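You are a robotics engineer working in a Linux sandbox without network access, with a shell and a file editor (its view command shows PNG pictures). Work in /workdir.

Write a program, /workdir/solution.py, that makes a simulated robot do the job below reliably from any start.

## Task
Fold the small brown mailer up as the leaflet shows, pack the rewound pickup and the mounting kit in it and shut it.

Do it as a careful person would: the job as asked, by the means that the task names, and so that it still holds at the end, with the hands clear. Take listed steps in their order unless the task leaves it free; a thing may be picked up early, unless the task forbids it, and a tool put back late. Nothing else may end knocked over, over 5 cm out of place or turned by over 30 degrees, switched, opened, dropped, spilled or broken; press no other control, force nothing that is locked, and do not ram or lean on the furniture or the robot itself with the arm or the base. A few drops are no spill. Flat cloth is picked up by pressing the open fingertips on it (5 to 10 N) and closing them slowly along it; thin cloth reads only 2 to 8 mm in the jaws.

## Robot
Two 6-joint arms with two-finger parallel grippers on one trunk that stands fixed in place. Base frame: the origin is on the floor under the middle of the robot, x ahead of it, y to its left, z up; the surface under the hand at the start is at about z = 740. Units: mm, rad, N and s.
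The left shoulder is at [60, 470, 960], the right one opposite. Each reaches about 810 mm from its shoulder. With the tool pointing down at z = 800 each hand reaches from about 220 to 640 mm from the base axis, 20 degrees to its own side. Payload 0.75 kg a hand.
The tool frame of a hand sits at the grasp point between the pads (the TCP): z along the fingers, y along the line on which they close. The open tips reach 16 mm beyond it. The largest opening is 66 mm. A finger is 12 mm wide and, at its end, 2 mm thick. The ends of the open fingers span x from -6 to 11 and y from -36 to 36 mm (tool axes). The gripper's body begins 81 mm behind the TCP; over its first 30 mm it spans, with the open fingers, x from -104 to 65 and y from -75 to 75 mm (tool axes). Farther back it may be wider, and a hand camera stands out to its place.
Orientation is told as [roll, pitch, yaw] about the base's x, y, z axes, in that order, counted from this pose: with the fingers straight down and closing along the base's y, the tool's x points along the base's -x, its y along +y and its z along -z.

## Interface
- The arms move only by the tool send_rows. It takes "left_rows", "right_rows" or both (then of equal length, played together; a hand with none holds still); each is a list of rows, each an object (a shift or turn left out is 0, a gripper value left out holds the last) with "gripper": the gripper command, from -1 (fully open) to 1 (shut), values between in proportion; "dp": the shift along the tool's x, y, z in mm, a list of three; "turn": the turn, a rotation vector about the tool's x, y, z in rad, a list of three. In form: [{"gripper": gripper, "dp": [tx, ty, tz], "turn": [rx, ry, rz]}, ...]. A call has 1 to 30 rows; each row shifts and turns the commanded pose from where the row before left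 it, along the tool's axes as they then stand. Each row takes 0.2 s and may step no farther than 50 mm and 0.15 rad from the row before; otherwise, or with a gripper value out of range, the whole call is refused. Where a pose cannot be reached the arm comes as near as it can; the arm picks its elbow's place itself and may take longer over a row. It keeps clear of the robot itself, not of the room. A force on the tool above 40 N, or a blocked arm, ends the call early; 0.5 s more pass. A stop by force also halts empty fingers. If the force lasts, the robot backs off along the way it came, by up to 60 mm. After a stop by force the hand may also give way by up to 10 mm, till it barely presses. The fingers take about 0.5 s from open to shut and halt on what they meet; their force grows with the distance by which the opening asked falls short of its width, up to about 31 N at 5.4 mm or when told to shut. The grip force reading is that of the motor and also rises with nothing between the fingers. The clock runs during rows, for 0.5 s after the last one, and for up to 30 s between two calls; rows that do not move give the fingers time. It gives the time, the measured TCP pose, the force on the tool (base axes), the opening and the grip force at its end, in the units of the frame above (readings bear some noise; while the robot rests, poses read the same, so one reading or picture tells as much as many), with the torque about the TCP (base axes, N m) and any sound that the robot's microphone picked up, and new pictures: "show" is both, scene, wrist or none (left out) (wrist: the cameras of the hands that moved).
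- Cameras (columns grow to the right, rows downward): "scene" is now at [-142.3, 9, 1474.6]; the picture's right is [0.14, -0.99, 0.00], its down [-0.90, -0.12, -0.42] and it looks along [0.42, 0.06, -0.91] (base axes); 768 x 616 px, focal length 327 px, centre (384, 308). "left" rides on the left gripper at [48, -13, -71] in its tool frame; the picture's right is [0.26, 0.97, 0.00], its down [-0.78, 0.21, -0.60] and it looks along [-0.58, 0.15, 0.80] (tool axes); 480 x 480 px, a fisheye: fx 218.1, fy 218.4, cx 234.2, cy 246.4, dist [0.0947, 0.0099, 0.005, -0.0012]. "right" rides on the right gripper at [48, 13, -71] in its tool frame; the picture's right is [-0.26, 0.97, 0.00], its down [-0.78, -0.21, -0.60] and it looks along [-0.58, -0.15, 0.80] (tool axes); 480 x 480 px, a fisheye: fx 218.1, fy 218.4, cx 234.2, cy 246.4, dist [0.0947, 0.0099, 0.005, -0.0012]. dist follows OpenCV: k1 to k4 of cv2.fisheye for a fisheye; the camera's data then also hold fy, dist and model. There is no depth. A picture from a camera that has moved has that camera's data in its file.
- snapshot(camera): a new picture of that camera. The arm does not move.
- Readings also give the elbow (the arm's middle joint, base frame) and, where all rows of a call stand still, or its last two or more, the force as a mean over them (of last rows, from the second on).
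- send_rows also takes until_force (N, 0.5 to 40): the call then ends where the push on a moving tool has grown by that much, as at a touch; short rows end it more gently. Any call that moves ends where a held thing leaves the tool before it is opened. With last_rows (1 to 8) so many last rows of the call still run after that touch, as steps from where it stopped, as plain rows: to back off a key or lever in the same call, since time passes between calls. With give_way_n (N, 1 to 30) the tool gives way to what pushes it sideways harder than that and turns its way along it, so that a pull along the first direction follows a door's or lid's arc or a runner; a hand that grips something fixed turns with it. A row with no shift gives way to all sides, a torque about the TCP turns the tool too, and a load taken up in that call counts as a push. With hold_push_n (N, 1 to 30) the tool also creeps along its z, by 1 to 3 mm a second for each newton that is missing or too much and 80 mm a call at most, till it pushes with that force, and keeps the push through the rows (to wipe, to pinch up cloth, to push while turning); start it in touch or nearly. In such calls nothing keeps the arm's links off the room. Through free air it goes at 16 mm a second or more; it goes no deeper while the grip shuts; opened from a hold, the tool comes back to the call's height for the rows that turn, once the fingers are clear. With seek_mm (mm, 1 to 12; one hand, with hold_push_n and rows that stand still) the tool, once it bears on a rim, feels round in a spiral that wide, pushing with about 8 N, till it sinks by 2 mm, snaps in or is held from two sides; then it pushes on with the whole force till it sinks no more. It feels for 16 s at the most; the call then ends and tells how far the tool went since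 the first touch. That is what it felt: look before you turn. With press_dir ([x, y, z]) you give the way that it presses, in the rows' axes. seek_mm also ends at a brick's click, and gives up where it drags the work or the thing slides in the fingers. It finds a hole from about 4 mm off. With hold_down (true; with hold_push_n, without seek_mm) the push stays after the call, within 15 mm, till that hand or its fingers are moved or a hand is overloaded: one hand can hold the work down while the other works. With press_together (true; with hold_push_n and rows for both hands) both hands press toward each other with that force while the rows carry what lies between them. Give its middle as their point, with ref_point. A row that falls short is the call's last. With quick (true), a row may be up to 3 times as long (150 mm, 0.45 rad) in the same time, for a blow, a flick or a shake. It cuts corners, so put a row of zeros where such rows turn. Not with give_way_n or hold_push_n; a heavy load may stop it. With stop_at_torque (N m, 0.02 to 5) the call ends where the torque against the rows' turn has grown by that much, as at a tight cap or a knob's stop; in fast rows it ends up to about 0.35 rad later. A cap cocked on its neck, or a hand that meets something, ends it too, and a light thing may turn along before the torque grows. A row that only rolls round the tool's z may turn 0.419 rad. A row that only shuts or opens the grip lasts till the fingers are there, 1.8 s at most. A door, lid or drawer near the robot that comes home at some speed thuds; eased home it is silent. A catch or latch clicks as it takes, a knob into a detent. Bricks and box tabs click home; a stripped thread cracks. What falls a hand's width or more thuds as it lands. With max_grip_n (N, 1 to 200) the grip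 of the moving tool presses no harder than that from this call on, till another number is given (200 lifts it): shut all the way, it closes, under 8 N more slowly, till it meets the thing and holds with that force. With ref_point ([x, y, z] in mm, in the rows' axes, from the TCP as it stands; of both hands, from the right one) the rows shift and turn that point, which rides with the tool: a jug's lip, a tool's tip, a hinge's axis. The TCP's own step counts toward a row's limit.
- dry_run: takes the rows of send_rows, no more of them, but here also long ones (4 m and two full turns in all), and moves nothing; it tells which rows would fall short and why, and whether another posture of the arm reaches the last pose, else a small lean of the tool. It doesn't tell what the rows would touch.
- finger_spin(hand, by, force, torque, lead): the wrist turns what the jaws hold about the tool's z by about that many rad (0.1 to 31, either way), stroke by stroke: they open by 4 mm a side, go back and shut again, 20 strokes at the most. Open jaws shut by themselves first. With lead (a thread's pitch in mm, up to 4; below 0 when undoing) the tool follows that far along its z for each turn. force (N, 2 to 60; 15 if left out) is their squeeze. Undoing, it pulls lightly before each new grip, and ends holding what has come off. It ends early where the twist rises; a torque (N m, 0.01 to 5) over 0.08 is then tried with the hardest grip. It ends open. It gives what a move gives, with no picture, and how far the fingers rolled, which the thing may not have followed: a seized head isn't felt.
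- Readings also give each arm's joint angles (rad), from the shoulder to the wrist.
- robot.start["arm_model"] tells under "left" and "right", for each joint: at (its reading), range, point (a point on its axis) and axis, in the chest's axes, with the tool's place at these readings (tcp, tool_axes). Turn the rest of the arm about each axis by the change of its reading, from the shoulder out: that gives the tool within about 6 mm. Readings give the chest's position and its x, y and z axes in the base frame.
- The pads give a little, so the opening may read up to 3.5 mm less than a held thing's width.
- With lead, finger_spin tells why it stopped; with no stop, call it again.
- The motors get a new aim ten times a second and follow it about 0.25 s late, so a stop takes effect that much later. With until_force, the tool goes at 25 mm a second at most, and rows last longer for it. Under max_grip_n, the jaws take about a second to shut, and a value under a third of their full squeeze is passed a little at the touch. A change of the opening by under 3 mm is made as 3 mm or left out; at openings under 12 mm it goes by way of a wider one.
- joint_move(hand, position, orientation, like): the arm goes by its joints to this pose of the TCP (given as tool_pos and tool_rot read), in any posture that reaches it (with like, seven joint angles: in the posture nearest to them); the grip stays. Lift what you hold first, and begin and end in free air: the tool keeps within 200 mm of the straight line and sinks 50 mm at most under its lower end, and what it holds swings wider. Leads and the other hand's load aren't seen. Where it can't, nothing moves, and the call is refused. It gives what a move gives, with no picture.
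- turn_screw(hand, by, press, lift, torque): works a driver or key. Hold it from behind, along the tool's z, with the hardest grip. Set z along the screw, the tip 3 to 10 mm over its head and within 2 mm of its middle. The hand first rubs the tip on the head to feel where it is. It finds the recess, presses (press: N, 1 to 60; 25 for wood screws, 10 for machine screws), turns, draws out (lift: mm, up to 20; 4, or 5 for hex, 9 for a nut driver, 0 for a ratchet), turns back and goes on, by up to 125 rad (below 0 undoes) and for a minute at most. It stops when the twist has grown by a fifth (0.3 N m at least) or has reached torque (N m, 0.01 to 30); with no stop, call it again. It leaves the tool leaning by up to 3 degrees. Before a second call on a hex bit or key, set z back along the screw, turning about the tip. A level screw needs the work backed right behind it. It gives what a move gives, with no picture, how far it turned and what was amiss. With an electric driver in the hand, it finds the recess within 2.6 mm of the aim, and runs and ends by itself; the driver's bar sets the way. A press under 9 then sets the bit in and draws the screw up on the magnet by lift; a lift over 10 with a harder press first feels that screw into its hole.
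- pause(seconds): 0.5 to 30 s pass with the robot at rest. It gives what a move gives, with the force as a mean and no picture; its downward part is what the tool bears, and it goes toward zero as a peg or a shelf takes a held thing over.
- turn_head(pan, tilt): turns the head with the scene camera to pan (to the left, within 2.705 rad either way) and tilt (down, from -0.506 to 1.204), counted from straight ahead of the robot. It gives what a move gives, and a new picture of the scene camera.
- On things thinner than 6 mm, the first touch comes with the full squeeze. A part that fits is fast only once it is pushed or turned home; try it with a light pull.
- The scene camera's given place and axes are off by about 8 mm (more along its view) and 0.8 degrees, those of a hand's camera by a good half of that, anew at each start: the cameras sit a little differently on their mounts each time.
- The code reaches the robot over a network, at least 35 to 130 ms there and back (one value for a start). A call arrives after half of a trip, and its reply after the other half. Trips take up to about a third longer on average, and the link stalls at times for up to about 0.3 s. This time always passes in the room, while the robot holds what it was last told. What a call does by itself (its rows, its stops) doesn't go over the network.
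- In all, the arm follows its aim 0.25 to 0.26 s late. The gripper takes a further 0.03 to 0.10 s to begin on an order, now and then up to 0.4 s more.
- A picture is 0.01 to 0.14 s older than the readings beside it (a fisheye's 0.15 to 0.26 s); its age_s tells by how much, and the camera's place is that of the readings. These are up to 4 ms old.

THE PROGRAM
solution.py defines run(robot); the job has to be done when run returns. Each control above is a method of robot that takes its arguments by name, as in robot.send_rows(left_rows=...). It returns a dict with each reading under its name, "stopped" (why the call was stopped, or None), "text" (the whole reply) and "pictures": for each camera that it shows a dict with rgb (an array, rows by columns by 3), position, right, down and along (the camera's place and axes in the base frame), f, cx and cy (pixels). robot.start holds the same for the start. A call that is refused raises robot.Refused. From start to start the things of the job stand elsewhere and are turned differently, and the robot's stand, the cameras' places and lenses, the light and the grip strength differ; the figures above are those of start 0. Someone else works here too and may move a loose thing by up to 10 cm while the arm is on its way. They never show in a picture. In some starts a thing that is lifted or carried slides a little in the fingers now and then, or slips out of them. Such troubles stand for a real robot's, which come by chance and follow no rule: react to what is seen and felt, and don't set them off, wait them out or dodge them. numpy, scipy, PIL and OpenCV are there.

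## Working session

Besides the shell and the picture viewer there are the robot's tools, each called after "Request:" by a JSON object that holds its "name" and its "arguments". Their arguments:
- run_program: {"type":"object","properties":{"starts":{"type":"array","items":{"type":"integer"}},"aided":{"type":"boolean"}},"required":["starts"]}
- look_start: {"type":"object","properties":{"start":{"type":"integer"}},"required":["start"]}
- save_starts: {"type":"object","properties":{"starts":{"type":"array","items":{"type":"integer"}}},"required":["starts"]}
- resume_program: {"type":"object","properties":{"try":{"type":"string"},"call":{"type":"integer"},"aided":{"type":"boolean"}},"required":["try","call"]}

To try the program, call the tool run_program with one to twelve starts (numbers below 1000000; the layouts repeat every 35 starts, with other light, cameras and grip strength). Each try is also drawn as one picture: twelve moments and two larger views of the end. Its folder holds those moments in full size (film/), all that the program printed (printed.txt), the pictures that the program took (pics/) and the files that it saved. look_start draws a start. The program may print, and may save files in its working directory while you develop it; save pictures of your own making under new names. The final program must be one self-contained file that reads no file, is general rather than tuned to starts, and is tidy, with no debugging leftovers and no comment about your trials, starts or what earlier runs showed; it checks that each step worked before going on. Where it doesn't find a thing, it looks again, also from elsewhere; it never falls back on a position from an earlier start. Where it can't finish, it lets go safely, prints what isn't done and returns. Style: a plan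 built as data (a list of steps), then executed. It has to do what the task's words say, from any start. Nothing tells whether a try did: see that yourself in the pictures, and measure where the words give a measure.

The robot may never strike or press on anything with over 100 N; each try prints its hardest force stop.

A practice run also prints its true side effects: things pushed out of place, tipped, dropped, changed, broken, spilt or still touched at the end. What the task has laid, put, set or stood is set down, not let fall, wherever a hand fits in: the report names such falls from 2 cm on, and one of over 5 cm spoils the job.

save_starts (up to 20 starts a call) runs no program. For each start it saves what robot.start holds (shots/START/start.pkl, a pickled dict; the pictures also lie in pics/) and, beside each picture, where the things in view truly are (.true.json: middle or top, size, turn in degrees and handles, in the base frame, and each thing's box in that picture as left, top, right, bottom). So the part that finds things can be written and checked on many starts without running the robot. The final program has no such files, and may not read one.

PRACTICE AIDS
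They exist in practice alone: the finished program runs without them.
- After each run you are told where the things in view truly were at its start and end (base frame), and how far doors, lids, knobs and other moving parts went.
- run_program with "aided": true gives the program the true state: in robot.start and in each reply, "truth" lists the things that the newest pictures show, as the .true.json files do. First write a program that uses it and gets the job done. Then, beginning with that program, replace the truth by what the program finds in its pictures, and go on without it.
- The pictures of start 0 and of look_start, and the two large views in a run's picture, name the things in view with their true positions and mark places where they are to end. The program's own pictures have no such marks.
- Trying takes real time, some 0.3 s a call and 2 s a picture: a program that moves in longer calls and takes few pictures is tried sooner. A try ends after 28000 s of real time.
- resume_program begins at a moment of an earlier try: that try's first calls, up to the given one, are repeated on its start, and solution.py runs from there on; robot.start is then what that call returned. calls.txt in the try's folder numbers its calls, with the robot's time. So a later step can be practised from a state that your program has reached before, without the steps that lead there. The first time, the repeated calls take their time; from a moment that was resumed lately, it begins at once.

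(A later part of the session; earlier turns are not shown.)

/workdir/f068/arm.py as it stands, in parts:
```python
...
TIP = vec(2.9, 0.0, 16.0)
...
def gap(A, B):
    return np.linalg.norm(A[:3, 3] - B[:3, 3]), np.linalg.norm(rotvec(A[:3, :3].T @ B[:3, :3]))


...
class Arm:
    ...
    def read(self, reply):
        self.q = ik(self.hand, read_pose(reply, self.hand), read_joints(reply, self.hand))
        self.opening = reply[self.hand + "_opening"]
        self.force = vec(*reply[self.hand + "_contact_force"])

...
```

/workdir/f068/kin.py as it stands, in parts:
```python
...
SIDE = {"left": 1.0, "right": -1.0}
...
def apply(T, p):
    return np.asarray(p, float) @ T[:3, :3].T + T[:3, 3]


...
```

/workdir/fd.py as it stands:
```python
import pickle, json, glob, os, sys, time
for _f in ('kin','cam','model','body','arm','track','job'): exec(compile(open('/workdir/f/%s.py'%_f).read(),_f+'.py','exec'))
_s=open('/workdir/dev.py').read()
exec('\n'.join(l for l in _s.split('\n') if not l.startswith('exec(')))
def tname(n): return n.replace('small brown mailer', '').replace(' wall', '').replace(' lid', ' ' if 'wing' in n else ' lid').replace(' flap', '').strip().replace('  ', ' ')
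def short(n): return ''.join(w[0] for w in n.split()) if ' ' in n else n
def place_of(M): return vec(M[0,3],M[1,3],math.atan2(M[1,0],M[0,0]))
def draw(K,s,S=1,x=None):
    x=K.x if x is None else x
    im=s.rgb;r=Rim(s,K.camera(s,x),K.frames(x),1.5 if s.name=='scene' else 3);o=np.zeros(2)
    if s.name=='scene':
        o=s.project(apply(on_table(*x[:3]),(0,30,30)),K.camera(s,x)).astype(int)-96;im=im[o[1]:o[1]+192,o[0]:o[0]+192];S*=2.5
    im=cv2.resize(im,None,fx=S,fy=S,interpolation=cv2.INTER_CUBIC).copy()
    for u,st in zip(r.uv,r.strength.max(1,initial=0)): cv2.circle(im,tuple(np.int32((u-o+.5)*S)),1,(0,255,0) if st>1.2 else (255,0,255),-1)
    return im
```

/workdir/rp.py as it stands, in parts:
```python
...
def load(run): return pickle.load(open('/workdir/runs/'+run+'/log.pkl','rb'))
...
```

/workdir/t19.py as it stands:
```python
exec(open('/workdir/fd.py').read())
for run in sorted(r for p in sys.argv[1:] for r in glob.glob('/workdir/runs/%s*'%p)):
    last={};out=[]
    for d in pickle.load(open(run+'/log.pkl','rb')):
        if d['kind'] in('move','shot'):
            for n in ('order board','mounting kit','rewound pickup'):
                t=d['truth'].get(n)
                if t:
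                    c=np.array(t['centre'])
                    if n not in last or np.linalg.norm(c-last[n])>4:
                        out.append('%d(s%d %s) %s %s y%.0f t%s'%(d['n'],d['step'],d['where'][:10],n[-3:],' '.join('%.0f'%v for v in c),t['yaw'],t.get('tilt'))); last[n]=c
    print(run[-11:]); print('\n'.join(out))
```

```bash
cd /workdir; ./sh_ 068_start64 236 271 170; ./sh_ 068_start64 351 385 170; cat f/dev.py
```

```text
L 239 station:32 slr share 0.98 off -0.5 -0.6 -0.3°
  240 ready:5 l at -190 -9 120 err 1 1 -0 F 0 -2 -9 op 0 | | 387 19 -92 
  241 ready:5 r at 188 -11 120 err -1 0 -0 F -8 11 -4 op 0 | | 387 19 -92 
  242 hold_down:11 r at 86 -30 30 err -0 -1 -1 F -0 4 5 op 46 | | 387 19 -92 
L 245 hold_down:12 sl share 0.96 off -0.5 -0.7 -0.3°
  246 hold_down:13 r at 65 -28 8 err -3 -0 2 F 7 -8 8 op 46 | | 387 19 -92 
  247 hold_down:15 r at 64 -28 7 err -1 0 -1 F 5 -4 20 op 46 | | 387 19 -92 
  248 scoop:6 l at -100 -75 28 err -1 1 0 F -9 -8 4 op 66 | | 387 19 -92 
L 251 scoop:7 sl share 0.96 off -0.7 -0.5 -0.3°
  252 scoop:8 l at -101 -76 4 err -1 0 4 F -7 -4 17 op 66 | | 387 19 -92 
  253 scoop:9 l at -101 -76 4 err -0 0 0 F -1 -2 5 op 66 | | 387 19 -92 
  254 scoop:10 l at -105 -75 4 err -2 1 -0 F 0 3 4 op 42 | | 388 17 -92 
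  255 scoop:12 l at -105 -76 4 err -7 2 1 F -23 -14 13 op 42 | back=85 | 388 16 -92 
  256 scoop:18 l at -104 -76 4 err -6 2 0 F -23 -13 12 op 42 | | 388 15 -93 
  257 scoop:18 l at -104 -76 4 err -6 2 -2 F -6 1 -9 op 43 | | 388 15 -93 
  258 scoop:18 l at -105 -76 7 err -6 2 -3 F -4 3 -10 op 43 | lfe=4 | 388 15 -92 
  259 scoop:18 l at -105 -75 10 err -7 1 -3 F -5 2 -9 op 43 | lfe=8 | 388 14 -92 
  260 scoop:18 l at -104 -76 15 err -7 1 -3 F -8 -1 -9 op 43 | lfe=13 | 388 14 -92 
  261 scoop:18 l at -103 -76 19 err -8 1 -3 F -9 -2 -9 op 43 | lfe=18 | 388 14 -92 
  262 scoop:18 l at -101 -76 24 err -9 1 -4 F -11 -3 -7 op 43 | lfe=25 | 388 14 -92 
  263 scoop:18 l at -96 -75 31 err -9 2 -2 F -13 -5 -4 op 43 | lfe=36 | 388 14 -92 
  264 scoop:18 l at -90 -75 38 err -9 2 -0 F -23 -13 10 op 44 | lfe=47 | 388 14 -92 
  265 scoop:18 l at -81 -75 46 err -7 3 4 F -20 -11 14 op 44 | lfe=61 | 388 13 -92 
  266 scoop:21 l at -79 -76 73 err -2 2 -1 F -2 -1 -9 op 42 | lfe=28 | 388 13 -92 
  267 ready:5 l at -197 -10 120 err 0 1 0 F 7 14 -3 op 42 | | 388 13 -92 
L 270 scoop:23 sl share 0.95 off -0.4 -0.4 -0.3°
  271 let_go:16 r at 68 -28 28 err -1 1 -0 F -10 7 -9 op 46 | | 388 13 -92 
  351 scoop:18 l at -92 -77 26 err -1 1 -1 F -4 -0 -10 op 42 | lfe=44 | 393 7 -93 
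  352 scoop:18 l at -87 -78 31 err -1 1 -1 F -3 -1 -9 op 42 | lfe=52 | 393 7 -93 
  353 scoop:18 l at -80 -77 37 err -1 1 -0 F -8 -5 -4 op 42 | lfe=64 | 393 7 -93 
  354 scoop:18 l at -73 -77 39 err -1 1 -2 F -15 -9 2 op 42 | lfe=73 | 393 7 -93 
  355 scoop:21 l at -75 -77 74 err 0 1 1 F 3 3 -8 op 42 | lfe=35 | 393 7 -93 
  356 ready:5 l at -196 -13 118 err -0 1 -2 F 7 14 -2 op 42 | | 393 7 -93 
L 359 scoop:23 sl share 0.91 off -0.4 -0.1 -0.1°
  360 let_go:16 r at 72 -28 27 err -0 -0 -1 F -8 7 -10 op 46 | | 393 7 -93 
  361 hold_down:11 r at 150 -3 32 err -1 -2 0 F -6 9 -10 op 60 | | 393 7 -93 
L 364 hold_down:12 sl share 0.92 off -0.2 -0.1 -0.1° lfe 31/35~1
  365 hold_down:13 r at 134 -2 7 err -1 -1 2 F 6 -9 11 op 60 | | 393 7 -93 
  366 hold_down:15 r at 134 -2 7 err -0 0 -1 F -0 4 19 op 60 | | 394 8 -93 
  367 raise_wall:17 l at -132 -78 60 err -1 0 0 F 0 4 4 op 27 | | 394 8 -93 
  368 raise_wall:18 l at -98 -80 18 err -0 -1 -1 F -7 -7 7 op 27 | | 394 8 -93 
  369 raise_wall:19 l at -97 -79 19 err 1 -0 -0 F -8 -9 9 op 2 | lfe=41 | 394 8 -93 
  370 raise_wall:22 l at -102 -51 29 err -4 -21 7 F 0 1 -7 op 2 | front=112 lfe=-24 ro=-6 rt=5 | 394 7 -93 2
  371 raise_wall:22 | front=145 lfe=-38 rfe=-13 ro=-2 rt=2 | 396 6 -93 
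  372 raise_wall:23 | rfe=-29 | 398 5 -94 
  373 raise_wall:24 l at -102 -51 26 err 5 -0 5 F -2 -8 11 op 2 | front=87 lfe=4 rfe=-13 | 393 8 -92 
  374 raise_wall:25 l at -102 -51 26 err 5 -0 5 F 1 -1 1 op 30 | | 393 8 -92 
  375 raise_wall:26 l at -160 -48 69 err -1 1 -1 F 6 9 -9 op 30 | | 393 8 -92 
  376 ready:5 l at -190 -7 120 err 0 1 -0 F 0 -2 -8 op 30 | | 393 8 -92 
L 379 raise_wall:28 sl share 0.98 off -0.3 -0.7 -0.4° lfe 6/2~1
  380 ready:5 l at -190 -9 121 err 0 0 1 F 7 15 -2 op 30 | | 393 7 -92 
L 383 fold_ear:13 sl share 0.98 off -0.4 -0.6 -0.4°
  384 fold_ear:18 l at -145 -73 48 err 1 -1 -0 F 1 3 5 op 0 | | 393 8 -92 
  385 fold_ear:19 l at -110 -72 13 err -0 0 -0 F -8 -8 7 op 0 | | 393 8 -92 


import pickle, base64, sys, traceback


def short(n):
    return ''.join(w[0] for w in n.split()) if ' ' in n else n


def tname(n):
    return n.replace('small brown mailer', '').replace(' wall', '').replace(' lid', ' ' if 'wing' in n else ' lid').replace(' flap', '').strip().replace('  ', ' ')


def true_box(truth):
    t = truth['']
    piv = {'front': (0, -51.5), 'back': (0, 51.5), 'left outer': (-83.2, 0), 'right outer': (83.2, 0)}
    A, B = [(0, 0)], [t['centre'][:2]]
    yaws = [math.radians(t['yaw'])]
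    for n, p in piv.items():
        u = truth.get(n)
        if u and u['call'] == t['call']:
            A.append(p), B.append(u['pivot'][:2])
            yaws.append(yaws[0] + wrap(math.atan2(u['axis'][1], u['axis'][0]) - math.atan2(PANELS[n][2][1], PANELS[n][2][0]) - yaws[0]))
    R = rot(EZ, (yaws[0] + np.mean(yaws[1:] or yaws)) / 2)
    return pose(R, [*(np.array(B) - np.array(A) @ R[:2, :2].T).mean(0), 740])


I_ = lambda v: ' '.join('%.0f' % x for x in v)
RIGFUN = ('play', 'trace', 'follow', 'travel', 'relax', 'settle', 'wait', 'take', 'sync', 'shoot', 'look', 'where', 'inspect', 'spot', 'update')


class DevJob(Job):
    def __init__(self, robot):
        if STATE and robot.start.get('time', 1) > 0:
            pictures = {h: robot.snapshot(camera=h)['pictures'][h] for h in SIDE}
            robot.start.update(robot.pause(seconds=0.5), pictures=pictures)
        Job.__init__(self, robot)
        self.log, self.out = [], open('out.txt', 'w')
        self.truth, self.calls, self.step, self.gauge, self.shown, self.moving = {}, 0, 0, np.eye(4), {}, ()
        self.see(robot.start)
        if STATE and robot.start.get('time', 1) > 0:
            d, arms, tr = min((pickle.loads(base64.b64decode(s)) for s in STATE), key=lambda s: sum(np.abs(s[1][h]['q'] - self.arms[h].q).sum() for h in SIDE))
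            self.__dict__.update(d)
            for h in SIDE:
                self.arms[h].__dict__.update(arms[h])
            self.tracker.x, self.tracker.P = tr
            self.calls += 3
        inner = self.tracker.update

        def update(shots, tries=1, guesses=({},)):
            prior = self.tracker.state()
            share = inner(shots, tries, guesses)
            self.log.append(dict(kind='update', n=self.calls, prior=prior, post=self.tracker.state(), shots=[s.n for s in shots], tries=tries, guesses=guesses, share=share, step=self.step,
                                 truth=dict(self.truth), gauge=self.gauge))
            if '' in self.truth:
                if self.step in (0, 1, 2, 5, 6) and share > .55 and gap(self.box, true_box(self.truth))[0] < 30:
                    self.gauge = self.box @ inv(true_box(self.truth))
                D = inv(self.gauge @ true_box(self.truth)) @ self.box
                sd = np.sqrt(np.diag(self.tracker.P))[FOLDS]
                bad = ['%s %.0f/%.0f~%.0f' % (short(n), self.fold(n), t['now'], sd[NAMES.index(n)]) for n, t in self.truth.items()
                       if n in NAMES and 'now' in t and t['call'] > self.calls - 4 and abs(self.fold(n) - t['now']) > 3.5]
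                self.say('L %3d %s %s share %.2f off %.1f %.1f %.1f°' % (self.calls, self.where(), ''.join(s.name[0] for s in shots), share, *D[:2, 3], math.degrees(rotvec(D[:3, :3])[2])), *bad)
            else:
                self.say('L %3d %s share %.2f' % (self.calls, self.where(), share), I_(self.tracker.x[:3] * (1, 1, 57.3)), *['%s=%.0f' % (short(n), self.fold(n)) for n in NAMES if abs(self.fold(n)) > 5])
            return share
        self.tracker.update = update

    def where(self):
        f = sys._getframe(1)
        while f.f_code.co_name in RIGFUN:
            f = f.f_back
        return '%s:%d' % (f.f_code.co_name, f.f_lineno - f.f_code.co_firstlineno)

    def state(self):
        d = {k: v for k, v in self.__dict__.items() if k not in ('robot', 'arms', 'tracker', 'log', 'out', 'reply')}
        return pickle.dumps((d, {h: a.__dict__ for h, a in self.arms.items()}, self.tracker.state()))

    def say(self, *a):
        print(*a, file=self.out, flush=True)

    def see(self, r):
        for t in r.get('truth') or []:
            self.truth[tname(t['name'])] = dict(t, call=self.calls)

    def play(self, commands, grips=None, *a, **k):
        self.moving = list(dict.fromkeys([*commands, *(grips or {})]))
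        Job.play(self, commands, grips, *a, **k)

    def take(self, reply):
        Job.take(self, reply)
        self.calls += 1
        self.see(reply)
        d = {k: v for k, v in reply.items() if k not in ('pictures', 'truth')}
        d.update(kind='move', n=self.calls, step=self.step, where=self.where(), cmd={h: a.command.copy() for h, a in self.arms.items()}, box=self.box, truth=dict(self.truth), gauge=self.gauge,
                 goal={h: a.goal.copy() for h, a in self.arms.items()}, now={h: a.now() for h, a in self.arms.items()})
        self.log.append(d)
        extra = [l[:150] for l in reply['text'].split('\n') if not l.startswith(('left', 'right', 'chest', 'head', 'truth', 'time', 'stop'))]
        if reply['stopped'] or extra:
            self.say('!!', self.calls, self.where(), (reply['stopped'] or '')[:120], extra)
        M = self.gauge @ true_box(self.truth) if '' in self.truth else self.box
        ang = {n: t['now'] for n, t in self.truth.items() if abs(t.get('now', 0) - self.shown.get(n, 0)) > 2.5}
        for h in self.moving[-1:] or ([None] if ang else []):
            self.shown.update(ang)
            s = '  %3d %s' % (self.calls, self.where())
            if h:
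                a = self.arms[h]
                s += ' %s at %s err %s F %s op %.0f' % (h[0], I_(apply(inv(M) @ a.now(), TIP)), I_(M[:3, :3].T @ (apply(a.now(), TIP) - apply(a.goal, TIP))), I_(M[:3, :3].T @ a.force), a.opening)
            self.say(s, '|', *['%s=%.0f' % (short(k), v) for k, v in sorted(ang.items())], '|', I_(M[:2, 3]), '%.0f' % math.degrees(math.atan2(M[1, 0], M[0, 0])), self.truth.get('', {}).get('tilt') or '')
        self.moving = ()

    def shoot(self, *cameras):
        self.wait(0.6)
        shots = []
        for name in cameras:
            r = self.robot.snapshot(camera=name)
            self.calls += 1
            self.see(r)
            shots.append(Shot(name, r['pictures'][name], self.arms))
            shots[-1].n = self.calls
            self.log.append(dict(kind='shot', n=self.calls, step=self.step, where=self.where(), name=name, pic=r['pictures'][name], arms={h: dict(a.__dict__) for h, a in self.arms.items()},
                                 x=self.tracker.x.copy(), truth=dict(self.truth), gauge=self.gauge))
        return shots

    def spot(self, shot, name, centre, reach, turn=math.pi / 2, floor=0.0):
        place, fit = Job.spot(self, shot, name, centre, reach, turn, floor)
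        t = self.truth.get({'kit': 'mounting kit', 'pickup': 'rewound pickup', 'board': 'order board'}[name])
        self.log.append(dict(kind='spot', n=shot.n, name=name, args=(centre, reach, turn, floor), place=place, fit=fit, step=self.step))
        self.say('S %3d %s %s %s fit %.2f at %s' % (self.calls, self.where(), name, shot.name, fit, I_(place * (1, 1, 57.3))),
                 *(['off', I_(place[:2] - apply(self.gauge, t['centre'])[:2]), '%.0f' % math.degrees(wrap(2 * (place[2] - math.radians(t['yaw']))) / 2), 'age', self.calls - t['call']] if t else []))
        return place, fit


def run(robot):
    job = DevJob(robot)
    try:
        while job.step < min(len(PLAN), STOP):
            what, skill, *details = PLAN[job.step]
            job.say('--', job.step, what, 'from call', job.calls, 't', job.reply.get('time'))
            for job.attempt in range(ATTEMPTS):
                try:
                    skill(job, *details)
                    break
                except (Setback, robot.Refused) as e:
                    job.say('XX', job.calls, str(e)[:200])
                    job.shoot('scene', 'left', 'right')
                    stand_down(job)
                    pickle.dump(job.log, open('log.pkl', 'wb'))
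            else:
                job.say('XX GAVE UP')
                return
            job.step += 1
            job.log.append(dict(kind='state', call=job.calls, state=job.state(), step=job.step))
        job.shoot('scene')
        job.say('-- END', job.calls, 't', job.reply.get('time'), *['%s %s %s' % (n[-3:], I_(apply(inv(true_box(job.truth)), job.truth[n]['centre'])), job.truth[n]['tilt']) for n in ('mounting kit', 'rewound pickup') if n in job.truth])
    except Exception:
        job.say('XX CRASH', traceback.format_exc()[-600:])
    finally:
        pickle.dump(job.log, open('log.pkl', 'wb'))
```

```bash
cd /workdir; cat > t20.py <<'E'
exec(open('/workdir/fd.py').read())
import glob,collections
errs=collections.defaultdict(list)
for run in sorted(glob.glob('/workdir/runs/'+sys.argv[1]+'_*')):
    log=[d for d in pickle.load(open(run+'/log.pkl','rb')) if d['kind']=='move']
    s=run[-2:]+': '
    for p,d in zip(log,log[1:]):
        if d['where']=='raise_wall:17':
            e='left back ear' if d['step']==8 else 'left front ear'
            s+=' ear %.0f'%d['truth'][e]['now']
        if d['where']=='raise_wall:19': s+=' op %.1f'%d['left_opening']
        if d['where']=='crease_top:17':
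            h='left' if d['step']==17 else 'right'
            s+=' | %.0f(%.0f)'%(np.linalg.norm(d[h+'_contact_force']),d[h+'_contact_force'][2])
        if d['where']=='crease_top:19':
            s+=' w%.0f'%np.linalg.norm(d[h+'_contact_force'])
        for h in SIDE:
            if gap(p['goal'][h],d['goal'][h])[0]>20 and d['where'] in ('ready:5','hold_down:11','raise_wall:17','fold_ear:18','crease_top:7','seat_side:5','park:3','shut_lid:17','shut_lid:23','fold_tuck:16','overview:3','calibrate:11','scoop:6','hold_front:4','fold_wing:16'):
                errs[d['where']].append((np.linalg.norm(apply(d['now'][h],TIP)-apply(d['goal'][h],TIP)),run[-2:],d['n']))
    print(s)
for k,v in errs.items():
    v.sort(); print(k,len(v),'med %.1f p95 %.1f'%(v[len(v)//2][0],v[int(len(v)*.95)][0]),['%.0f@%s:%d'%x for x in v[-4:]])
E
python3 t20.py 068
```

```text
63:  ear 34 op 1.8 ear 34 op 1.8 | 13(13) | 27(26) w20 | 14(14) | 27(26) w27
64:  ear 32 op 1.9 ear 28 ear 13 op 0.0 ear 35 op 1.9 | 11(11) | 22(22) w21 | 14(14) | 31(30) w33
65:  ear 33 op 1.8 ear 35 op 1.9 | 11(9) | 23(21) w22 | 13(13) | 32(29) w30
66:  ear 34 op 2.0 ear 34 op 2.0 | 13(13) | 22(22) w20 | 15(14) | 31(29) w29
68:  ear 34 op 1.8 ear 37 op 1.8 | 24(21) | 39(35) w2
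69:  ear 33 op 2.0 ear 34 op 2.0 | 12(12) | 22(22) w20 | 15(14) | 26(26) w30
70:  ear 31 op 1.8 ear 37 op 1.8 | 13(11) | 23(23) w21 | 15(14) | 37(34) w33
71:  ear 33 op 1.8 ear 34 op 1.8 | 18(16) | 29(28) w21 | 21(17) | 3(3) | 16(16) | 36(33) w32
72:  ear 33 op 2.0 ear 34 op 2.0 | 21(19) | 34(32) w19 | 27(20) | 2(1) | 16(15) | 32(29) w30
73:  ear 35 op 2.0 ear 34 op 2.0 | 15(13) | 21(21) w20 | 13(11) | 28(28) w27
74:  ear 36 op 1.8 ear 34 op 1.8 | 14(10) | 23(22) w21 | 18(16) | 38(34) w3
75:  ear 35 op 1.8 ear 36 op 1.8 | 18(14) | 23(22) w21 | 15(14) | 30(28) w28
calibrate:11 328 med 1.7 p95 74.2 ['118@65:27', '119@68:137', '142@68:27', '156@72:27']
park:3 127 med 3.1 p95 200.7 ['201@75:58', '202@63:58', '205@70:59', '218@74:58']
ready:5 338 med 2.1 p95 24.2 ['41@73:613', '41@74:596', '41@64:659', '41@71:608']
hold_down:11 63 med 2.1 p95 3.7 ['4@74:210', '4@63:201', '4@70:190', '5@65:202']
scoop:6 50 med 2.3 p95 3.8 ['4@64:528', '4@73:213', '4@75:362', '7@73:479']
raise_wall:17 26 med 1.4 p95 2.3 ['2@63:257', '2@68:247', '2@74:296', '3@65:273']
fold_ear:18 46 med 1.8 p95 3.4 ['3@72:288', '3@70:290', '4@73:468', '4@72:300']
crease_top:7 23 med 2.0 p95 4.1 ['3@64:455', '4@75:387', '4@72:463', '4@68:335']
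hold_front:4 24 med 2.3 p95 5.0 ['4@73:618', '5@69:550', '5@73:443', '6@72:616']
fold_wing:16 22 med 2.2 p95 3.6 ['3@73:541', '3@72:540', '4@70:477', '9@74:612']
fold_tuck:16 11 med 1.8 p95 10.2 ['2@63:581', '2@65:589', '3@70:575', '10@74:621']
shut_lid:17 12 med 2.2 p95 3.0 ['2@65:609', '2@71:653', '3@63:600', '3@69:587']
shut_lid:23 12 med 2.0 p95 11.0 ['3@71:658', '3@63:605', '3@72:658', '11@74:645']
seat_side:5 4 med 1.5 p95 2.5 ['1@68:348', '1@74:492', '2@68:349', '2@74:491']
```

```bash
cd /workdir; python3 t19.py 068 | cut -c1-200 | head -60; grep -E '^--' runs/068_start73/out.txt | awk '{print $2, $(NF-2)}' | tr '\n' ';'; echo; grep -E '^--' runs/068_start70/out.txt | awk '{print $2, $(NF-2)}' | tr '\n' ';'
```

```text
068_start63
1(s0 survey:2) ard 431 -164 744 y-33 t0
1(s0 survey:2) kit 451 -132 756 y-33 t0
1(s0 survey:2) kup 407 -201 756 y-33 t0
69(s3 slide:7) ard 405 -341 744 y-43 t0
69(s3 slide:7) kit 431 -313 756 y-43 t0
69(s3 slide:7) kup 376 -373 756 y-43 t0
515(s23 carry:1) kit 430 -315 830 y-43 t0
516(s23 carry:1) kit 342 -130 833 y0 t0
517(s23 carry:1) kit 339 19 830 y1 t0
518(s23 carry:1) kit 384 21 829 y1 t0
519(s23 carry:1) kit 389 21 762 y1 t0
520(s23 carry:1) kit 388 23 751 y1 t0
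540(s24 grasp:22) ard 409 -340 744 y-43 t0
543(s24 carry:1) kup 377 -376 828 y-42 t0
544(s24 carry:1) kup 345 -131 829 y1 t0
545(s24 carry:1) kup 342 -28 826 y2 t0
546(s24 carry:1) kup 389 -28 825 y2 t0
547(s24 carry:1) kup 392 -28 760 y2 t1
548(s24 carry:1) kup 394 -24 752 y2 t1
567(s25 slide_box:) kit 370 34 751 y-2 t0
567(s25 slide_box:) kup 373 -13 752 y0 t0
592(s26 fold_tuck:) kup 377 -14 751 y0 t0
609(s27 shut_lid:2) kit 374 32 751 y-1 t0
610(s27 shut_lid:2) kup 380 -17 751 y1 t0
612(s27 shut_lid:2) kit 378 31 751 y-1 t0
615(s27 shut_lid:2) kit 375 34 751 y-2 t0
616(s27 shut_lid:3) kit 369 35 751 y-3 t0
616(s27 shut_lid:3) kup 372 -15 751 y0 t0
642(s29 slide:7) ard 440 -166 744 y-33 t0
643(s29 slide:8) ard 436 -164 744 y-33 t0
068_start64
1(s0 survey:2) ard 404 -152 744 y-27 t0
1(s0 survey:2) kit 422 -118 756 y-27 t0
1(s0 survey:2) kup 384 -191 756 y-27 t0
69(s3 slide:7) ard 404 -346 744 y-35 t0
69(s3 slide:7) kit 426 -315 756 y-35 t0
69(s3 slide:7) kup 379 -382 756 y-35 t0
617(s23 carry:1) kit 428 -317 825 y-35 t4
618(s23 carry:1) kit 346 -131 827 y0 t4
619(s23 carry:1) kit 343 21 826 y0 t4
620(s23 carry:1) kit 388 21 825 y1 t4
621(s23 carry:1) kit 394 22 758 y0 t4
622(s23 carry:1) kit 396 24 751 y0 t0
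646(s24 carry:1) kup 377 -382 829 y-36 t0
647(s24 carry:1) kup 345 -133 828 y1 t1
648(s24 carry:1) kup 343 -27 827 y1 t1
649(s24 carry:1) kup 388 -27 826 y1 t1
650(s24 carry:1) kup 391 -29 760 y1 t1
651(s24 carry:1) kup 394 -25 751 y1 t0
670(s25 slide_box:) kit 375 37 751 y-1 t0
670(s25 slide_box:) kup 372 -12 752 y0 t0
714(s27 shut_lid:2) kit 380 36 751 y-1 t0
714(s27 shut_lid:2) kup 378 -14 751 y0 t0
720(s27 shut_lid:3) kit 375 39 751 y-3 t0
720(s27 shut_lid:3) kup 372 -11 751 y-1 t0
746(s29 slide:7) ard 414 -150 744 y-28 t0
747(s29 slide:8) ard 409 -146 744 y-29 t0
068_start65
1(s0 survey:2) ard 380 -206 744 y97 t0
0 0;1 6;2 31;3 57;4 73;5 114;6 140;7 167;8 235;9 255;10 255;11 313;12 333;13 346;14 358;15 366;16 374;17 408;18 437;19 464;20 476;21 503;22 537;23 549;24 582;25 611;26 637;27 655;28 681;29 689;30 700;END 4;
0 0;1 6;2 31;3 58;4 74;5 102;6 130;7 157;8 188;9 208;10 208;11 253;12 273;13 286;14 298;15 306;16 314;17 348;18 378;19 405;20 417;21 444;22 473;23 485;24 519;25 548;26 574;27 594;28 620;29 628;30 639;END 7;
```

```bash
cd /workdir; cat f/kin.py f/cam.py f/model.py f/body.py f/track.py
```

```text
import itertools
import math
import re
from collections import namedtuple

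import cv2
import numpy as np

TABLE = 740.0
SIDE = {"left": 1.0, "right": -1.0}
UPPER = math.hypot(60.0, 300.0)
CRANK = math.atan2(60.0, 300.0)
FOREARM = 300.0
HAND = 199.8
LOW = np.array([-3.054, -1.815, 0.035, -3.054, -1.832, -3.054])
HIGH = np.array([3.054, 1.221, 3.106, 3.054, 2.199, 3.054])
EX, EY, EZ = np.eye(3)


def vec(*a):
    return np.array(a, float)


def unit(v):
    v = np.asarray(v, float)
    return v / (np.linalg.norm(v) + 1e-12)


def rot(axis, angle=1.0):
    return cv2.Rodrigues(np.asarray(axis, float) * angle)[0]


def rotvec(R):
    v = vec(R[2, 1] - R[1, 2], R[0, 2] - R[2, 0], R[1, 0] - R[0, 1]) / 2
    s, c = np.linalg.norm(v), (np.trace(R) - 1) / 2
    if s < 1e-6 and c < 0:
        return cv2.Rodrigues(R)[0].ravel()
    return v * (math.atan2(s, c) / s) if s > 1e-12 else v


def pose(R=None, p=None):
    T = np.eye(4)
    if R is not None:
        T[:3, :3] = R
    if p is not None:
        T[:3, 3] = p
    return T


def inv(T):
    return pose(T[:3, :3].T, -T[:3, :3].T @ T[:3, 3])


def apply(T, p):
    return np.asarray(p, float) @ T[:3, :3].T + T[:3, 3]


def moved(T, shift):
    return pose(T[:3, :3], T[:3, 3] + shift)


def on_table(x, y, yaw):
    return pose(rot(EZ, yaw), (x, y, TABLE))


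def wrap(a):
    return (a + math.pi) % (2 * math.pi) - math.pi


def read_pose(reply, hand):
    r, p, y = reply[hand + "_tool_rot"]
    R = rot(EZ, y) @ rot(EY, p) @ rot(EX, r) @ np.diag([-1.0, 1.0, -1.0])
    return pose(R, reply[hand + "_tool_pos"])


def read_joints(reply, hand):
    q = np.delete(np.array(reply[hand + "_joint angles"], float), 2)
    q[[0, 3, 5]] *= -SIDE[hand]
    return q


def shoulder(hand):
    return vec(60.0, 470.0 * SIDE[hand], 960.0)


def chain(hand, q):
    """The tool's pose, and each joint's axis and a point on it."""
    R1 = rot(EZ, q[0])
    s = shoulder(hand)
    elbow = s + R1 @ vec(math.sin(q[1] + CRANK), 0, math.cos(q[1] + CRANK)) * UPPER
    R3 = R1 @ rot(EY, q[1] + q[2])
    wrist = elbow + R3[:, 2] * FOREARM
    R4 = R3 @ rot(EZ, q[3])
    R = R4 @ rot(EY, q[4]) @ rot(EZ, q[5])
    axes = np.array([EZ, R1[:, 1], R1[:, 1], R3[:, 2], R4[:, 1], R[:, 2]])
    return pose(R, wrist + R[:, 2] * HAND), axes, np.array([s, s, elbow, wrist, wrist, wrist])


def fk(hand, q):
    return chain(hand, q)[0]


def jacobian(hand, q):
    T, axes, points = chain(hand, q)
    return np.vstack([np.cross(axes, T[:3, 3] - points).T, axes.T])


def ik(hand, T, near=None):
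    """Joint angles for a tool pose, elbow up; they may lie outside the joints' ranges."""
    w = T[:3, 3] - T[:3, 2] * HAND - shoulder(hand)
    r, d = math.hypot(w[0], w[1]), np.linalg.norm(w)
    bend = math.acos(np.clip((d * d - UPPER ** 2 - FOREARM ** 2) / (2 * UPPER * FOREARM), -1, 1))
    lean = math.atan2(r, w[2]) - math.atan2(FOREARM * math.sin(bend), UPPER + FOREARM * math.cos(bend))
    q = np.zeros(6)
    q[:3] = math.atan2(w[1], w[0]), lean - CRANK, bend + CRANK
    M = (rot(EZ, q[0]) @ rot(EY, q[1] + q[2])).T @ T[:3, :3]
    q[3:] = math.atan2(M[1, 2], M[0, 2]), math.acos(np.clip(M[2, 2], -1, 1)), math.atan2(M[2, 1], -M[2, 0])
    if near is not None:
        q[5] = near[5] + wrap(q[5] - near[5])
    return q


class View:
    """A picture with its camera; T places the camera (x right, y down, z along)."""

    def __init__(self, pic):
        self.rgb = np.ascontiguousarray(pic["rgb"])
        U, _, Vt = np.linalg.svd(np.column_stack([pic["right"], pic["down"], pic["along"]]))
        self.T = pose(U @ Vt, pic["position"])
        self.f = vec(pic["f"], pic.get("fy", pic["f"]))
        self.c = vec(pic["cx"], pic["cy"])
        self.dist = pic.get("dist")

    def pixels(self, P):
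        """Pixels of points given in the camera's own frame."""
        P = np.asarray(P, float)
        if self.dist is None:
            return P[..., :2] / np.maximum(P[..., 2:], 1e-3) * self.f + self.c
        r = np.hypot(P[..., 0], P[..., 1]) + 1e-9
        a = np.minimum(np.arctan2(r, P[..., 2]), 1.6)
        k, s = self.dist, a * a
        a = a * (1 + s * (k[0] + s * (k[1] + s * (k[2] + s * k[3]))))
        return P[..., :2] * (a / r)[..., None] * self.f + self.c

    def project(self, P, T=None):
        return self.pixels(apply(inv(self.T if T is None else T), P))

    def within(self, uv):
        size = vec(*self.rgb.shape[1::-1])
        inside = ((uv > 5) & (uv < size - 6)).all(-1)
        return inside if self.dist is None else inside & (np.linalg.norm(uv - self.c, axis=-1) < 250)


# The blank in its own frame: origin under the base's middle, X to the right, Y toward the lid.
CARD = 3.0


def mirrored(half):
    return half + [(-x, y) for x, y in half[::-1]]


def cut_out():
    """name: (parent, point on the crease, crease axis, outline)."""
    notch = [(10 * math.cos(a), -110.3 + 10 * math.sin(a)) for a in np.radians([0, 30, 60])]
    corner = [(47 + 19 * math.cos(a), 242.5 + 19 * math.sin(a)) for a in np.radians([0, 22, 45, 68, 90])]
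    panels = {
        "base": (None, (0, 0), (1, 0), mirrored([(83.2, -51.5), (83.2, 51.5)])),
        "front": ("base", (0, -51.5), (-1, 0), mirrored(notch[::-1] + [(80, -110.3), (80, -51.5)])),
        "back": ("base", (0, 51.5), (1, 0), mirrored([(80, 51.5), (80, 110.4)])),
        "lid": ("back", (0, 110.4), (1, 0), mirrored([(72, 110.4), (72, 210.1)])),
        "tuck": ("lid", (0, 210.1), (1, 0), mirrored([(66, 210.1)] + corner)),
    }
    ear = [(80, 54.2), (122, 54.2), (126, 58), (126, 92), (102, 106.2), (80, 107.6)]
    wing = [(72, 113), (79, 113.6), (88, 118), (97, 124.5), (107, 135.5), (114, 145), (120.3, 155),
            (120.3, 185), (72, 202)]
    for side, s in (("left", -1), ("right", 1)):
        for name, parent, x, outline in (
                ("outer", "base", 83.2, [(83.2, -52.3), (141.6, -52.3), (141.6, 52.3), (83.2, 52.3)]),
                ("top", side + " outer", 142.3, [(141.6, -48.3), (149, -48.3), (149, 48.3), (141.6, 48.3)]),
                ("inner", side + " top", 149, [(149, -48.3), (205.7, -45.3), (205.7, 45.3), (149, 48.3)]),
                ("back ear", "back", 80, ear),
                ("front ear", "front", 80, [(x, -y) for x, y in ear[::-1]]),
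                ("wing", "lid", 72, wing)):
            panels[side + " " + name] = (parent, (s * x, 0), (0, -s), [(s * x, y) for x, y in outline[::s]])
    return panels


PANELS = cut_out()


def hull_boxes(hand, opening):
    """The gripper as boxes in the tool frame: (low corner, high corner)."""
    y = 13 * -SIDE[hand]
    boxes = [((-36, -75, -111), (18, 75, -81)), ((-30, -32, -215), (26, 32, -111)), ((-104, -22, -140), (-30, 22, -94)),
             ((18, y - 11, -100), (65, y + 11, -68))]
    for s in (-1, 1):
        for h0, h1 in ((0, 8), (8, 20), (20, 35), (35, 55), (55, 75), (75, 97)):
            h = (h0 + h1) / 2
            ys = sorted((s * opening / 2, s * (opening / 2 + min(1.5 + .44 * h, 40))))
            boxes.append(((-2.6 - .13 * h, ys[0], 16 - h1), (8.4 + .2 * h, ys[1], 16 - h0)))
    return np.array(boxes, float)


def hull_corners(hand):
    return np.array([corner for box in hull_boxes(hand, 66)[:4] for corner in itertools.product(*box.T)])


def frames(M, folds):
    """Where each panel of the flat blank lies, for its creases' angles in degrees."""
    F = {}
    for (name, (parent, point, axis, _)), angle in zip(PANELS.items(), folds):
        p, R = vec(*point, CARD / 2), rot(vec(*axis, 0), math.radians(angle))
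        F[name] = F[parent] @ pose(R, p - R @ p) if parent else M
    return np.array(list(F.values()))


NAMES = list(PANELS)
MAP_CORNER = vec(-220.0, -130.0)


def survey_blank():
    """A map of the panels (1 mm), and for points along their outlines: panel, place, outward normal, neighbour."""
    labels, rows = np.full((420, 440), 255, np.uint8), []
    for k, (_, _, _, outline) in enumerate(PANELS.values()):
        cv2.fillPoly(labels, [np.int32(np.round((np.array(outline) - MAP_CORNER) * 16))], k, shift=4)
    for k, (_, _, _, outline) in enumerate(PANELS.values()):
        corners = np.c_[outline, np.full(len(outline), CARD / 2)]
        for a, b in zip(corners, np.roll(corners, -1, 0)):
            normal, count = np.cross(unit(b - a), EZ), max(1, round(np.linalg.norm(b - a) / 6))
            for t in (np.arange(count) + 0.5) / count:
                p = a + (b - a) * t
                column, row = np.int32(np.round((p + normal * 1.5)[:2] - MAP_CORNER))
                rows.append((k, p, normal, labels[row, column] if labels[row, column] < 255 else k))
    return (labels, *map(np.array, zip(*rows)))


LABELS, RIM_PANEL, RIM_POINT, RIM_NORMAL, RIM_NEIGHBOUR = survey_blank()
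RIM_CREASE = RIM_NEIGHBOUR != RIM_PANEL


def lineage(name):
    return [name] + lineage(PANELS[name][0]) if name else []


CARRIES = np.array([[hinge in lineage(name) for hinge in NAMES] for name in NAMES], float)


def panel_depths(F, eye, points):
    """Where the ray from the eye through each point meets each panel: 1 is at the point, inf is nowhere."""
    back = np.linalg.inv(F)
    start = back[:, :3, :3] @ eye + back[:, :3, 3]
    way = (points - eye) @ back[:, :3, :3].transpose(0, 2, 1)
    t = (CARD / 2 - start[:, 2:]) / (way[..., 2] + 1e-9)
    cell = np.clip(start[:, None, :2] + t[..., None] * way[..., :2] - MAP_CORNER + 0.5, 0, 419).astype(int)
    return np.where((LABELS[cell[..., 1], cell[..., 0]] == np.arange(len(F))[:, None]) & (t > 0), t, np.inf)


def behind_boxes(boxes, eye, points):
    with np.errstate(divide="ignore", invalid="ignore"):
        t = (boxes[:, :, None] - eye) / (points - eye)
    enter, leave = t.min(1).max(-1), t.max(1).min(-1)
    return ((enter < leave) & (enter > 0) & (enter < 1)).any(0)


class Shot(View):
    """A picture as brightness, redness and brownness, with the grippers that may stand in it."""

    def __init__(self, name, pic, arms):
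        View.__init__(self, pic)
        log = np.log(cv2.GaussianBlur(self.rgb.astype(np.float32), (0, 0), 0.7) + 10)
        self.name = name
        self.tones = np.dstack([log[..., 1], log[..., 0] - log[..., 1], log[..., 0] - log[..., 2]])
        self.grippers = [(arm, arm.q.copy(), hull_boxes(arm.hand, arm.opening) + [[-2], [2]]) for arm in arms.values()]
        self.q = arms[name].q.copy() if name in arms else None

    def sample(self, uv):
        uv = uv.astype(np.float32)
        return cv2.remap(self.tones, uv[..., 0], uv[..., 1], cv2.INTER_LINEAR)

    def hidden(self, C, points):
        hidden = np.zeros(len(points), bool)
        for arm, q, boxes in self.grippers:
            back = arm.mount @ inv(C) if arm.hand == self.name else inv(arm.true_pose(q))
            hidden |= behind_boxes(boxes, apply(back, C[:3, 3]), apply(back, points))
        return hidden


class Rim:
    """The panels' edges that a shot should show, and how much like an edge the picture is across each."""

    def __init__(self, shot, C, F, reach):
        eye, R = C[:3, 3], F[RIM_PANEL, :3, :3]
        point = np.einsum("nij,nj->ni", R, RIM_POINT) + F[RIM_PANEL, :3, 3]
        out, face = np.einsum("nij,nj->ni", R, RIM_NORMAL), R[..., 2]
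        distance = np.linalg.norm(eye - point, axis=1)
        facing = np.sum((eye - point) * face, axis=1) / distance
        inner, outer = (panel_depths(F, eye, point + out * d) for d in (-3, 3))
        own = np.arange(len(F))[:, None] == RIM_PANEL
        inner[own] = outer[own] = np.inf
        beyond = (outer.min(0) - 1) * distance
        level = np.abs(np.sum(F[outer.argmin(0), :3, 2] * face, axis=1)) > 0.9
        uv = shot.project(point, C)
        seen = (inner.min(0) > 1) & ~(level & (beyond < 8)) & shot.within(uv) & ((point - eye) @ C[:3, 2] > 15)
        seen[seen] = ~shot.hidden(C, point[seen])
        point = (point + face * np.sign(facing)[:, None] * CARD / 2 * ~RIM_CREASE[:, None])[seen]
        self.index, self.point, self.uv = np.flatnonzero(seen), point, shot.project(point, C)
        slope = np.stack([shot.project(point + e, C) - self.uv for e in np.eye(3)], axis=-1)
        along = np.einsum("nij,nj->ni", slope, np.cross(face, out)[seen])
        bend = 1 - np.sum(F[RIM_NEIGHBOUR, :3, 2] * face, axis=1)
        clear = np.where(RIM_CREASE, np.clip(0.3 + bend, 0.3, 1), 1)
        self.weight = np.minimum(np.linalg.norm(along, axis=1) * 3, 1) * clear[seen]
        along /= np.linalg.norm(along, axis=1, keepdims=True) + 1e-9
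        across = along[:, ::-1] * (1, -1)
        across *= np.sign(np.einsum("ni,nij,nj->n", across, slope, out[seen]))[:, None]
        self.across, self.slope = across, np.einsum("ni,nij->nj", across, slope)
        self.steps = np.arange(-round(reach * 2), round(reach * 2) + 1) / 2
        self.strength = np.zeros((len(point), len(self.steps)))
        if len(point):
            steps = np.arange(-round(reach * 2) - 6, round(reach * 2) + 7) / 2
            line = self.uv[:, None] + steps[:, None] * across[:, None]
            tones = np.mean([shot.sample(line + along[:, None] * k) for k in (-1.5, 0, 1.5)], axis=0)
            change, inside, outside = tones[:, 8:-4] - tones[:, 4:-8], tones[:, :-12], tones[:, 12:]
            redder = np.clip(change[..., 1], -0.02, 0.2) * np.isinf(beyond[seen])[:, None]
            machine = (outside[..., 2] < 0.4) & (outside[..., 0] < inside[..., 0])
            self.strength = (np.abs(change[..., 0]) / 0.1 + redder / 0.04) * ((inside[..., 2] > 0.45) & ~machine)

    def nearest_edges(self, spread):
        """For each point the likeliest edge: how many pixels outward it lies, and its strength."""
        padded = np.pad(self.strength, ((0, 1), (0, 0)))
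        peak = self.strength >= cv2.dilate(padded, np.ones((1, 5)))[:-1]
        merit = np.log(np.clip(self.strength * peak, 0.01, 6)) - (self.steps / spread[:, None]) ** 2 / 2
        best, rows = np.clip(merit.argmax(1), 1, len(self.steps) - 2), np.arange(len(spread))
        a, b, c = (self.strength[rows, best + k] for k in (-1, 0, 1))
        return self.steps[best] + np.clip((c - a) / (2 * b - a - c + 1e-6), -1, 1) / 4, b

    def merit(self):
        """Above zero where most of the edges are there."""
        closeness = 1 - 0.5 * (self.steps / self.steps[-1]) ** 2
        return self.weight @ ((np.minimum(self.strength / 2.5, 1) * closeness).max(1, initial=0) - 0.45)


def lattice(centre, spans, steps):
    axes = [c + step * np.arange(-round(span / step), round(span / step) + 1) for c, span, step in zip(centre, spans, steps)]
    return np.stack(np.meshgrid(*axes), axis=-1).reshape(-1, len(axes))


def placed(places, points):
    """The points for each place (x, y, yaw) on the table."""
    c, s = np.cos(places[:, 2:]), np.sin(places[:, 2:])
    x, y, z = points.T
    return np.stack([places[:, :1] + c * x - s * y, places[:, 1:2] + s * x + c * y, TABLE + z + 0 * c], axis=-1)


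def card_cue(inside, outside):
    return np.tanh((outside[..., 1] - inside[..., 1]) / 0.1) * (inside[..., 2] > 0.6)


def search(shot, C, points, normals, cue, centre, reach, turn, coarse, side=0.0):
    """The place (x, y, yaw) where an outline stands out best in a shot, and how well (1 at the best).

    Toward the camera the outline lies lower by side, for the thing's side shows there."""
    radius = np.linalg.norm(points[:, :2], axis=1).max()
    spans = (*np.broadcast_to(reach, 2), turn)

    def contrast(places, band):
        inside, outside = (placed(places, points + normals * d) for d in (-band, band))
        low = EZ * side * (np.sum((outside - inside) * (C[:3, 3] - inside), axis=-1, keepdims=True) > 0)
        return cue(shot.sample(shot.project(inside - low, C)), shot.sample(shot.project(outside - low, C))).mean(1)

    for step in (coarse, coarse / 3, coarse / 9):
        places = lattice(centre, spans, (step, step, step * 1.5 / radius))
        scores = np.concatenate([contrast(part, max(step * 0.7, 3.0))
                                 for part in np.array_split(places, len(places) // 4000 + 1)])
        centre, spans = places[scores.argmax()], (step * 1.3, step * 1.3, step * 2 / radius)
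    return centre, scores.max()


PLACE, FOLDS = slice(0, 3), slice(3, 20)
MOUNT = {"scene": slice(20, 26), "left": slice(26, 32), "right": slice(32, 38)}
SHAKE = {"scene": slice(38, 44), "left": slice(44, 50), "right": slice(50, 56)}
JOINTS = {"left": slice(56, 65), "right": slice(65, 74)}


class Tracker:
    """One estimate of the mailer's place and folds and of the cameras' and arms' errors, kept up from edges."""

    def __init__(self, arms):
        self.arms = arms
        self.x, spread = np.zeros(74), np.ones(74)
        for name in MOUNT:
            spread[MOUNT[name]] = [8, 8, 12, .012, .012, .012] if name == "scene" else [3, 3, 6, .008, .008, .008]
        for hand in JOINTS:
            spread[JOINTS[hand]] = [.01, .008, .008, .04, .04, .04, 6, 5, 3]
        self.P = np.diag(spread ** 2)
        self.support = np.zeros((2, len(NAMES)))

    @property
    def box(self):
        return on_table(*self.x[PLACE])

    def fold(self, name):
        return self.x[FOLDS][NAMES.index(name)]

    def frames(self, x):
        return frames(on_table(*x[PLACE]), x[FOLDS])

    def camera(self, shot, x=None):
        x = self.x if x is None else x
        C, error = shot.T, x[MOUNT[shot.name]] + x[SHAKE[shot.name]]
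        if shot.name in JOINTS:
            offset, shift = np.split(x[JOINTS[shot.name]], [6])
            C = moved(fk(shot.name, shot.q + offset), shift) @ self.arms[shot.name].mount
        return C @ pose(rot(error[3:]), error[:3])

    def state(self):
        return self.x.copy(), self.P.copy()

    def restore(self, state):
        self.x, self.P = state[0].copy(), state[1].copy()
        for hand, arm in self.arms.items():
            arm.correct(*np.split(state[0][JOINTS[hand]].copy(), [6]))

    def reset(self, part, value, spread):
        self.x[part] = value
        self.P[part] = self.P[:, part] = 0
        self.P[part, part] = np.diag(np.square(spread))

    def expect(self, name, angle, spread):
        k = FOLDS.start + NAMES.index(name)
        self.reset(slice(k, k + 1), angle, [spread])

    def loosen(self, shift):
        self.P[PLACE, PLACE] += np.diag([shift, shift, shift / 200]) ** 2
        self.P[FOLDS, FOLDS] += np.diag(np.where(np.abs(self.x[FOLDS]) > 6, 2.0, 0.3) ** 2)

    def merit(self, shots, x, reach=2.5):
        F = self.frames(x)
        return sum(Rim(s, self.camera(s, x), F, reach * (1 if s.name == "scene" else 2)).merit() for s in shots)

    def slopes(self, shot, rim, x):
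        """How many pixels outward each edge point moves for each unknown."""
        F, C = self.frames(x), self.camera(shot, x)
        wrench = np.c_[rim.slope, np.cross(rim.point, rim.slope)]
        J = np.zeros((len(wrench), len(x)))
        J[:, PLACE] = wrench @ np.array([[*EX, 0, 0, 0], [*EY, 0, 0, 0], [x[1], -x[0], 0, *EZ]]).T
        for k, (_, point, axis, _) in enumerate(PANELS.values()):
            w = F[k, :3, :3] @ np.radians([*axis, 0])
            twist = np.r_[np.cross(apply(F[k], (*point, CARD / 2)), w), w]
            J[:, FOLDS.start + k] = wrench @ twist * CARRIES[RIM_PANEL[rim.index], k] * (k > 0)
        for j in np.r_[MOUNT[shot.name], SHAKE[shot.name], JOINTS.get(shot.name, slice(0, 0))]:
            D = self.camera(shot, x + 1e-5 * (np.arange(len(x)) == j)) @ inv(C)
            J[:, j] = wrench @ np.r_[D[:3, 3], rotvec(D[:3, :3])] / -1e-5
        return J

    def refine(self, shots, x):
        """Draws the model onto the edges from the guess x; gives the state, its covariance and its merit."""
        prior, doubt = np.linalg.inv(self.P), np.sqrt(np.diag(self.P))
        doubt[FOLDS] = np.minimum(doubt[FOLDS], 4) / doubt[FOLDS]
        doubt[:FOLDS.start] = doubt[FOLDS.stop:] = 1
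        P = self.P * np.outer(doubt, doubt)
        for share in (1, .6, .35, .2, .1, 0, 0):
            rows = []
            for shot in shots:
                rim = Rim(shot, self.camera(shot, x), self.frames(x), 4 + share * (6 if shot.name == "scene" else 30))
                J, scale = self.slopes(shot, rim, x), np.linalg.norm(rim.slope, axis=1)
                fine = 0.5 + 0.6 * scale
                spread = fine * 1.5 + share * np.sqrt(np.sum(J @ P * J, axis=1))
                offset, strength = rim.nearest_edges(spread)
                rows.append((J, offset, rim.weight * (strength > 1) / (1 + (2 * scale) ** 2), spread, fine))
            J, offset, weight, spread, fine = (np.concatenate(column) for column in zip(*rows))
            step = np.zeros(len(x))
            for k in range(1, 6):
                trust = weight / (1 + ((offset - J @ step) / np.maximum(1.5 * spread / k, 1.5 * fine)) ** 2) ** 2
                H = prior + J.T @ (J * trust[:, None])
                step = np.linalg.solve(H, J.T @ (trust * offset) + prior @ (self.x - x))
            x = x + step
        return x, np.linalg.inv(H), self.merit(shots, x, 1.5) - (x - self.x) @ prior @ (x - self.x) / 2

    def scan(self, shots, x):
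        """Tries each doubtful crease over its whole range."""
        x, spread = x.copy(), np.sqrt(np.diag(self.P))
        for k in np.flatnonzero(spread[FOLDS] > 5) + FOLDS.start:
            merits = {}
            for d in np.arange(-2.2 * spread[k], 2.2 * spread[k], 3.0):
                x[k] = max(self.x[k] + d, -2)
                merits[x[k]] = self.merit(shots, x) - (d / spread[k]) ** 2 / 2
            x[k] = max(merits, key=merits.get)
        return x

    def update(self, shots, tries=1, guesses=({},)):
        """Takes in new shots; gives the share of the expected edges that were found."""
        for name, part in SHAKE.items():
            self.reset(part, 0, [.4] * 3 + [.0004] * 3 if name == "scene" else [1.0] * 3 + [.004] * 3)
        starts = [self.x.copy() for _ in guesses]
        for x, guess in zip(starts, guesses):
            x[FOLDS] = [guess.get(name, self.fold(name)) for name in NAMES]
        first = max((self.refine(shots, self.scan(shots, x)) for x in starts), key=lambda fit: fit[2])
        others = np.random.default_rng(0).multivariate_normal(self.x, self.P, tries - 1)
        others[:, FOLDS] = first[0][FOLDS]
        again = [self.scan(shots, first[0])] if np.diag(self.P)[FOLDS].max() > 25 else []
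        self.restore(max([first] + [self.refine(shots, x) for x in [*again, *others]], key=lambda fit: fit[2]))
        self.support[:] = 0
        for shot in shots:
            rim = Rim(shot, self.camera(shot), self.frames(self.x), 1.5 if shot.name == "scene" else 3)
            for row, counts in enumerate((rim.strength.max(1, initial=0) > 1.2, 1)):
                self.support[row] += np.bincount(RIM_PANEL[rim.index], rim.weight * counts, len(NAMES))
        return self.support[0].sum() / (self.support[1].sum() + 10)

    def hunt(self, shot, centre, reach, turn):
        """Looks for the mailer, folded as last seen, far and wide in a scene shot."""
        F, C = frames(np.eye(4), self.x[FOLDS]), self.camera(shot)
        R = F[RIM_PANEL, :3, :3]
        points = np.einsum("nij,nj->ni", R, RIM_POINT) + F[RIM_PANEL, :3, 3]
        normals, eye = np.einsum("nij,nj->ni", R, RIM_NORMAL), apply(inv(on_table(*centre)), C[:3, 3])
        outline = np.flatnonzero(np.isinf(panel_depths(F, eye, points + normals * 5).min(0)))
        outline = outline[::len(outline) // 70 + 1]
        place, _ = search(shot, C, points[outline], normals[outline], card_cue, centre, reach, turn, 10.0)
        self.reset(PLACE, place, [15, 15, .05])
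```

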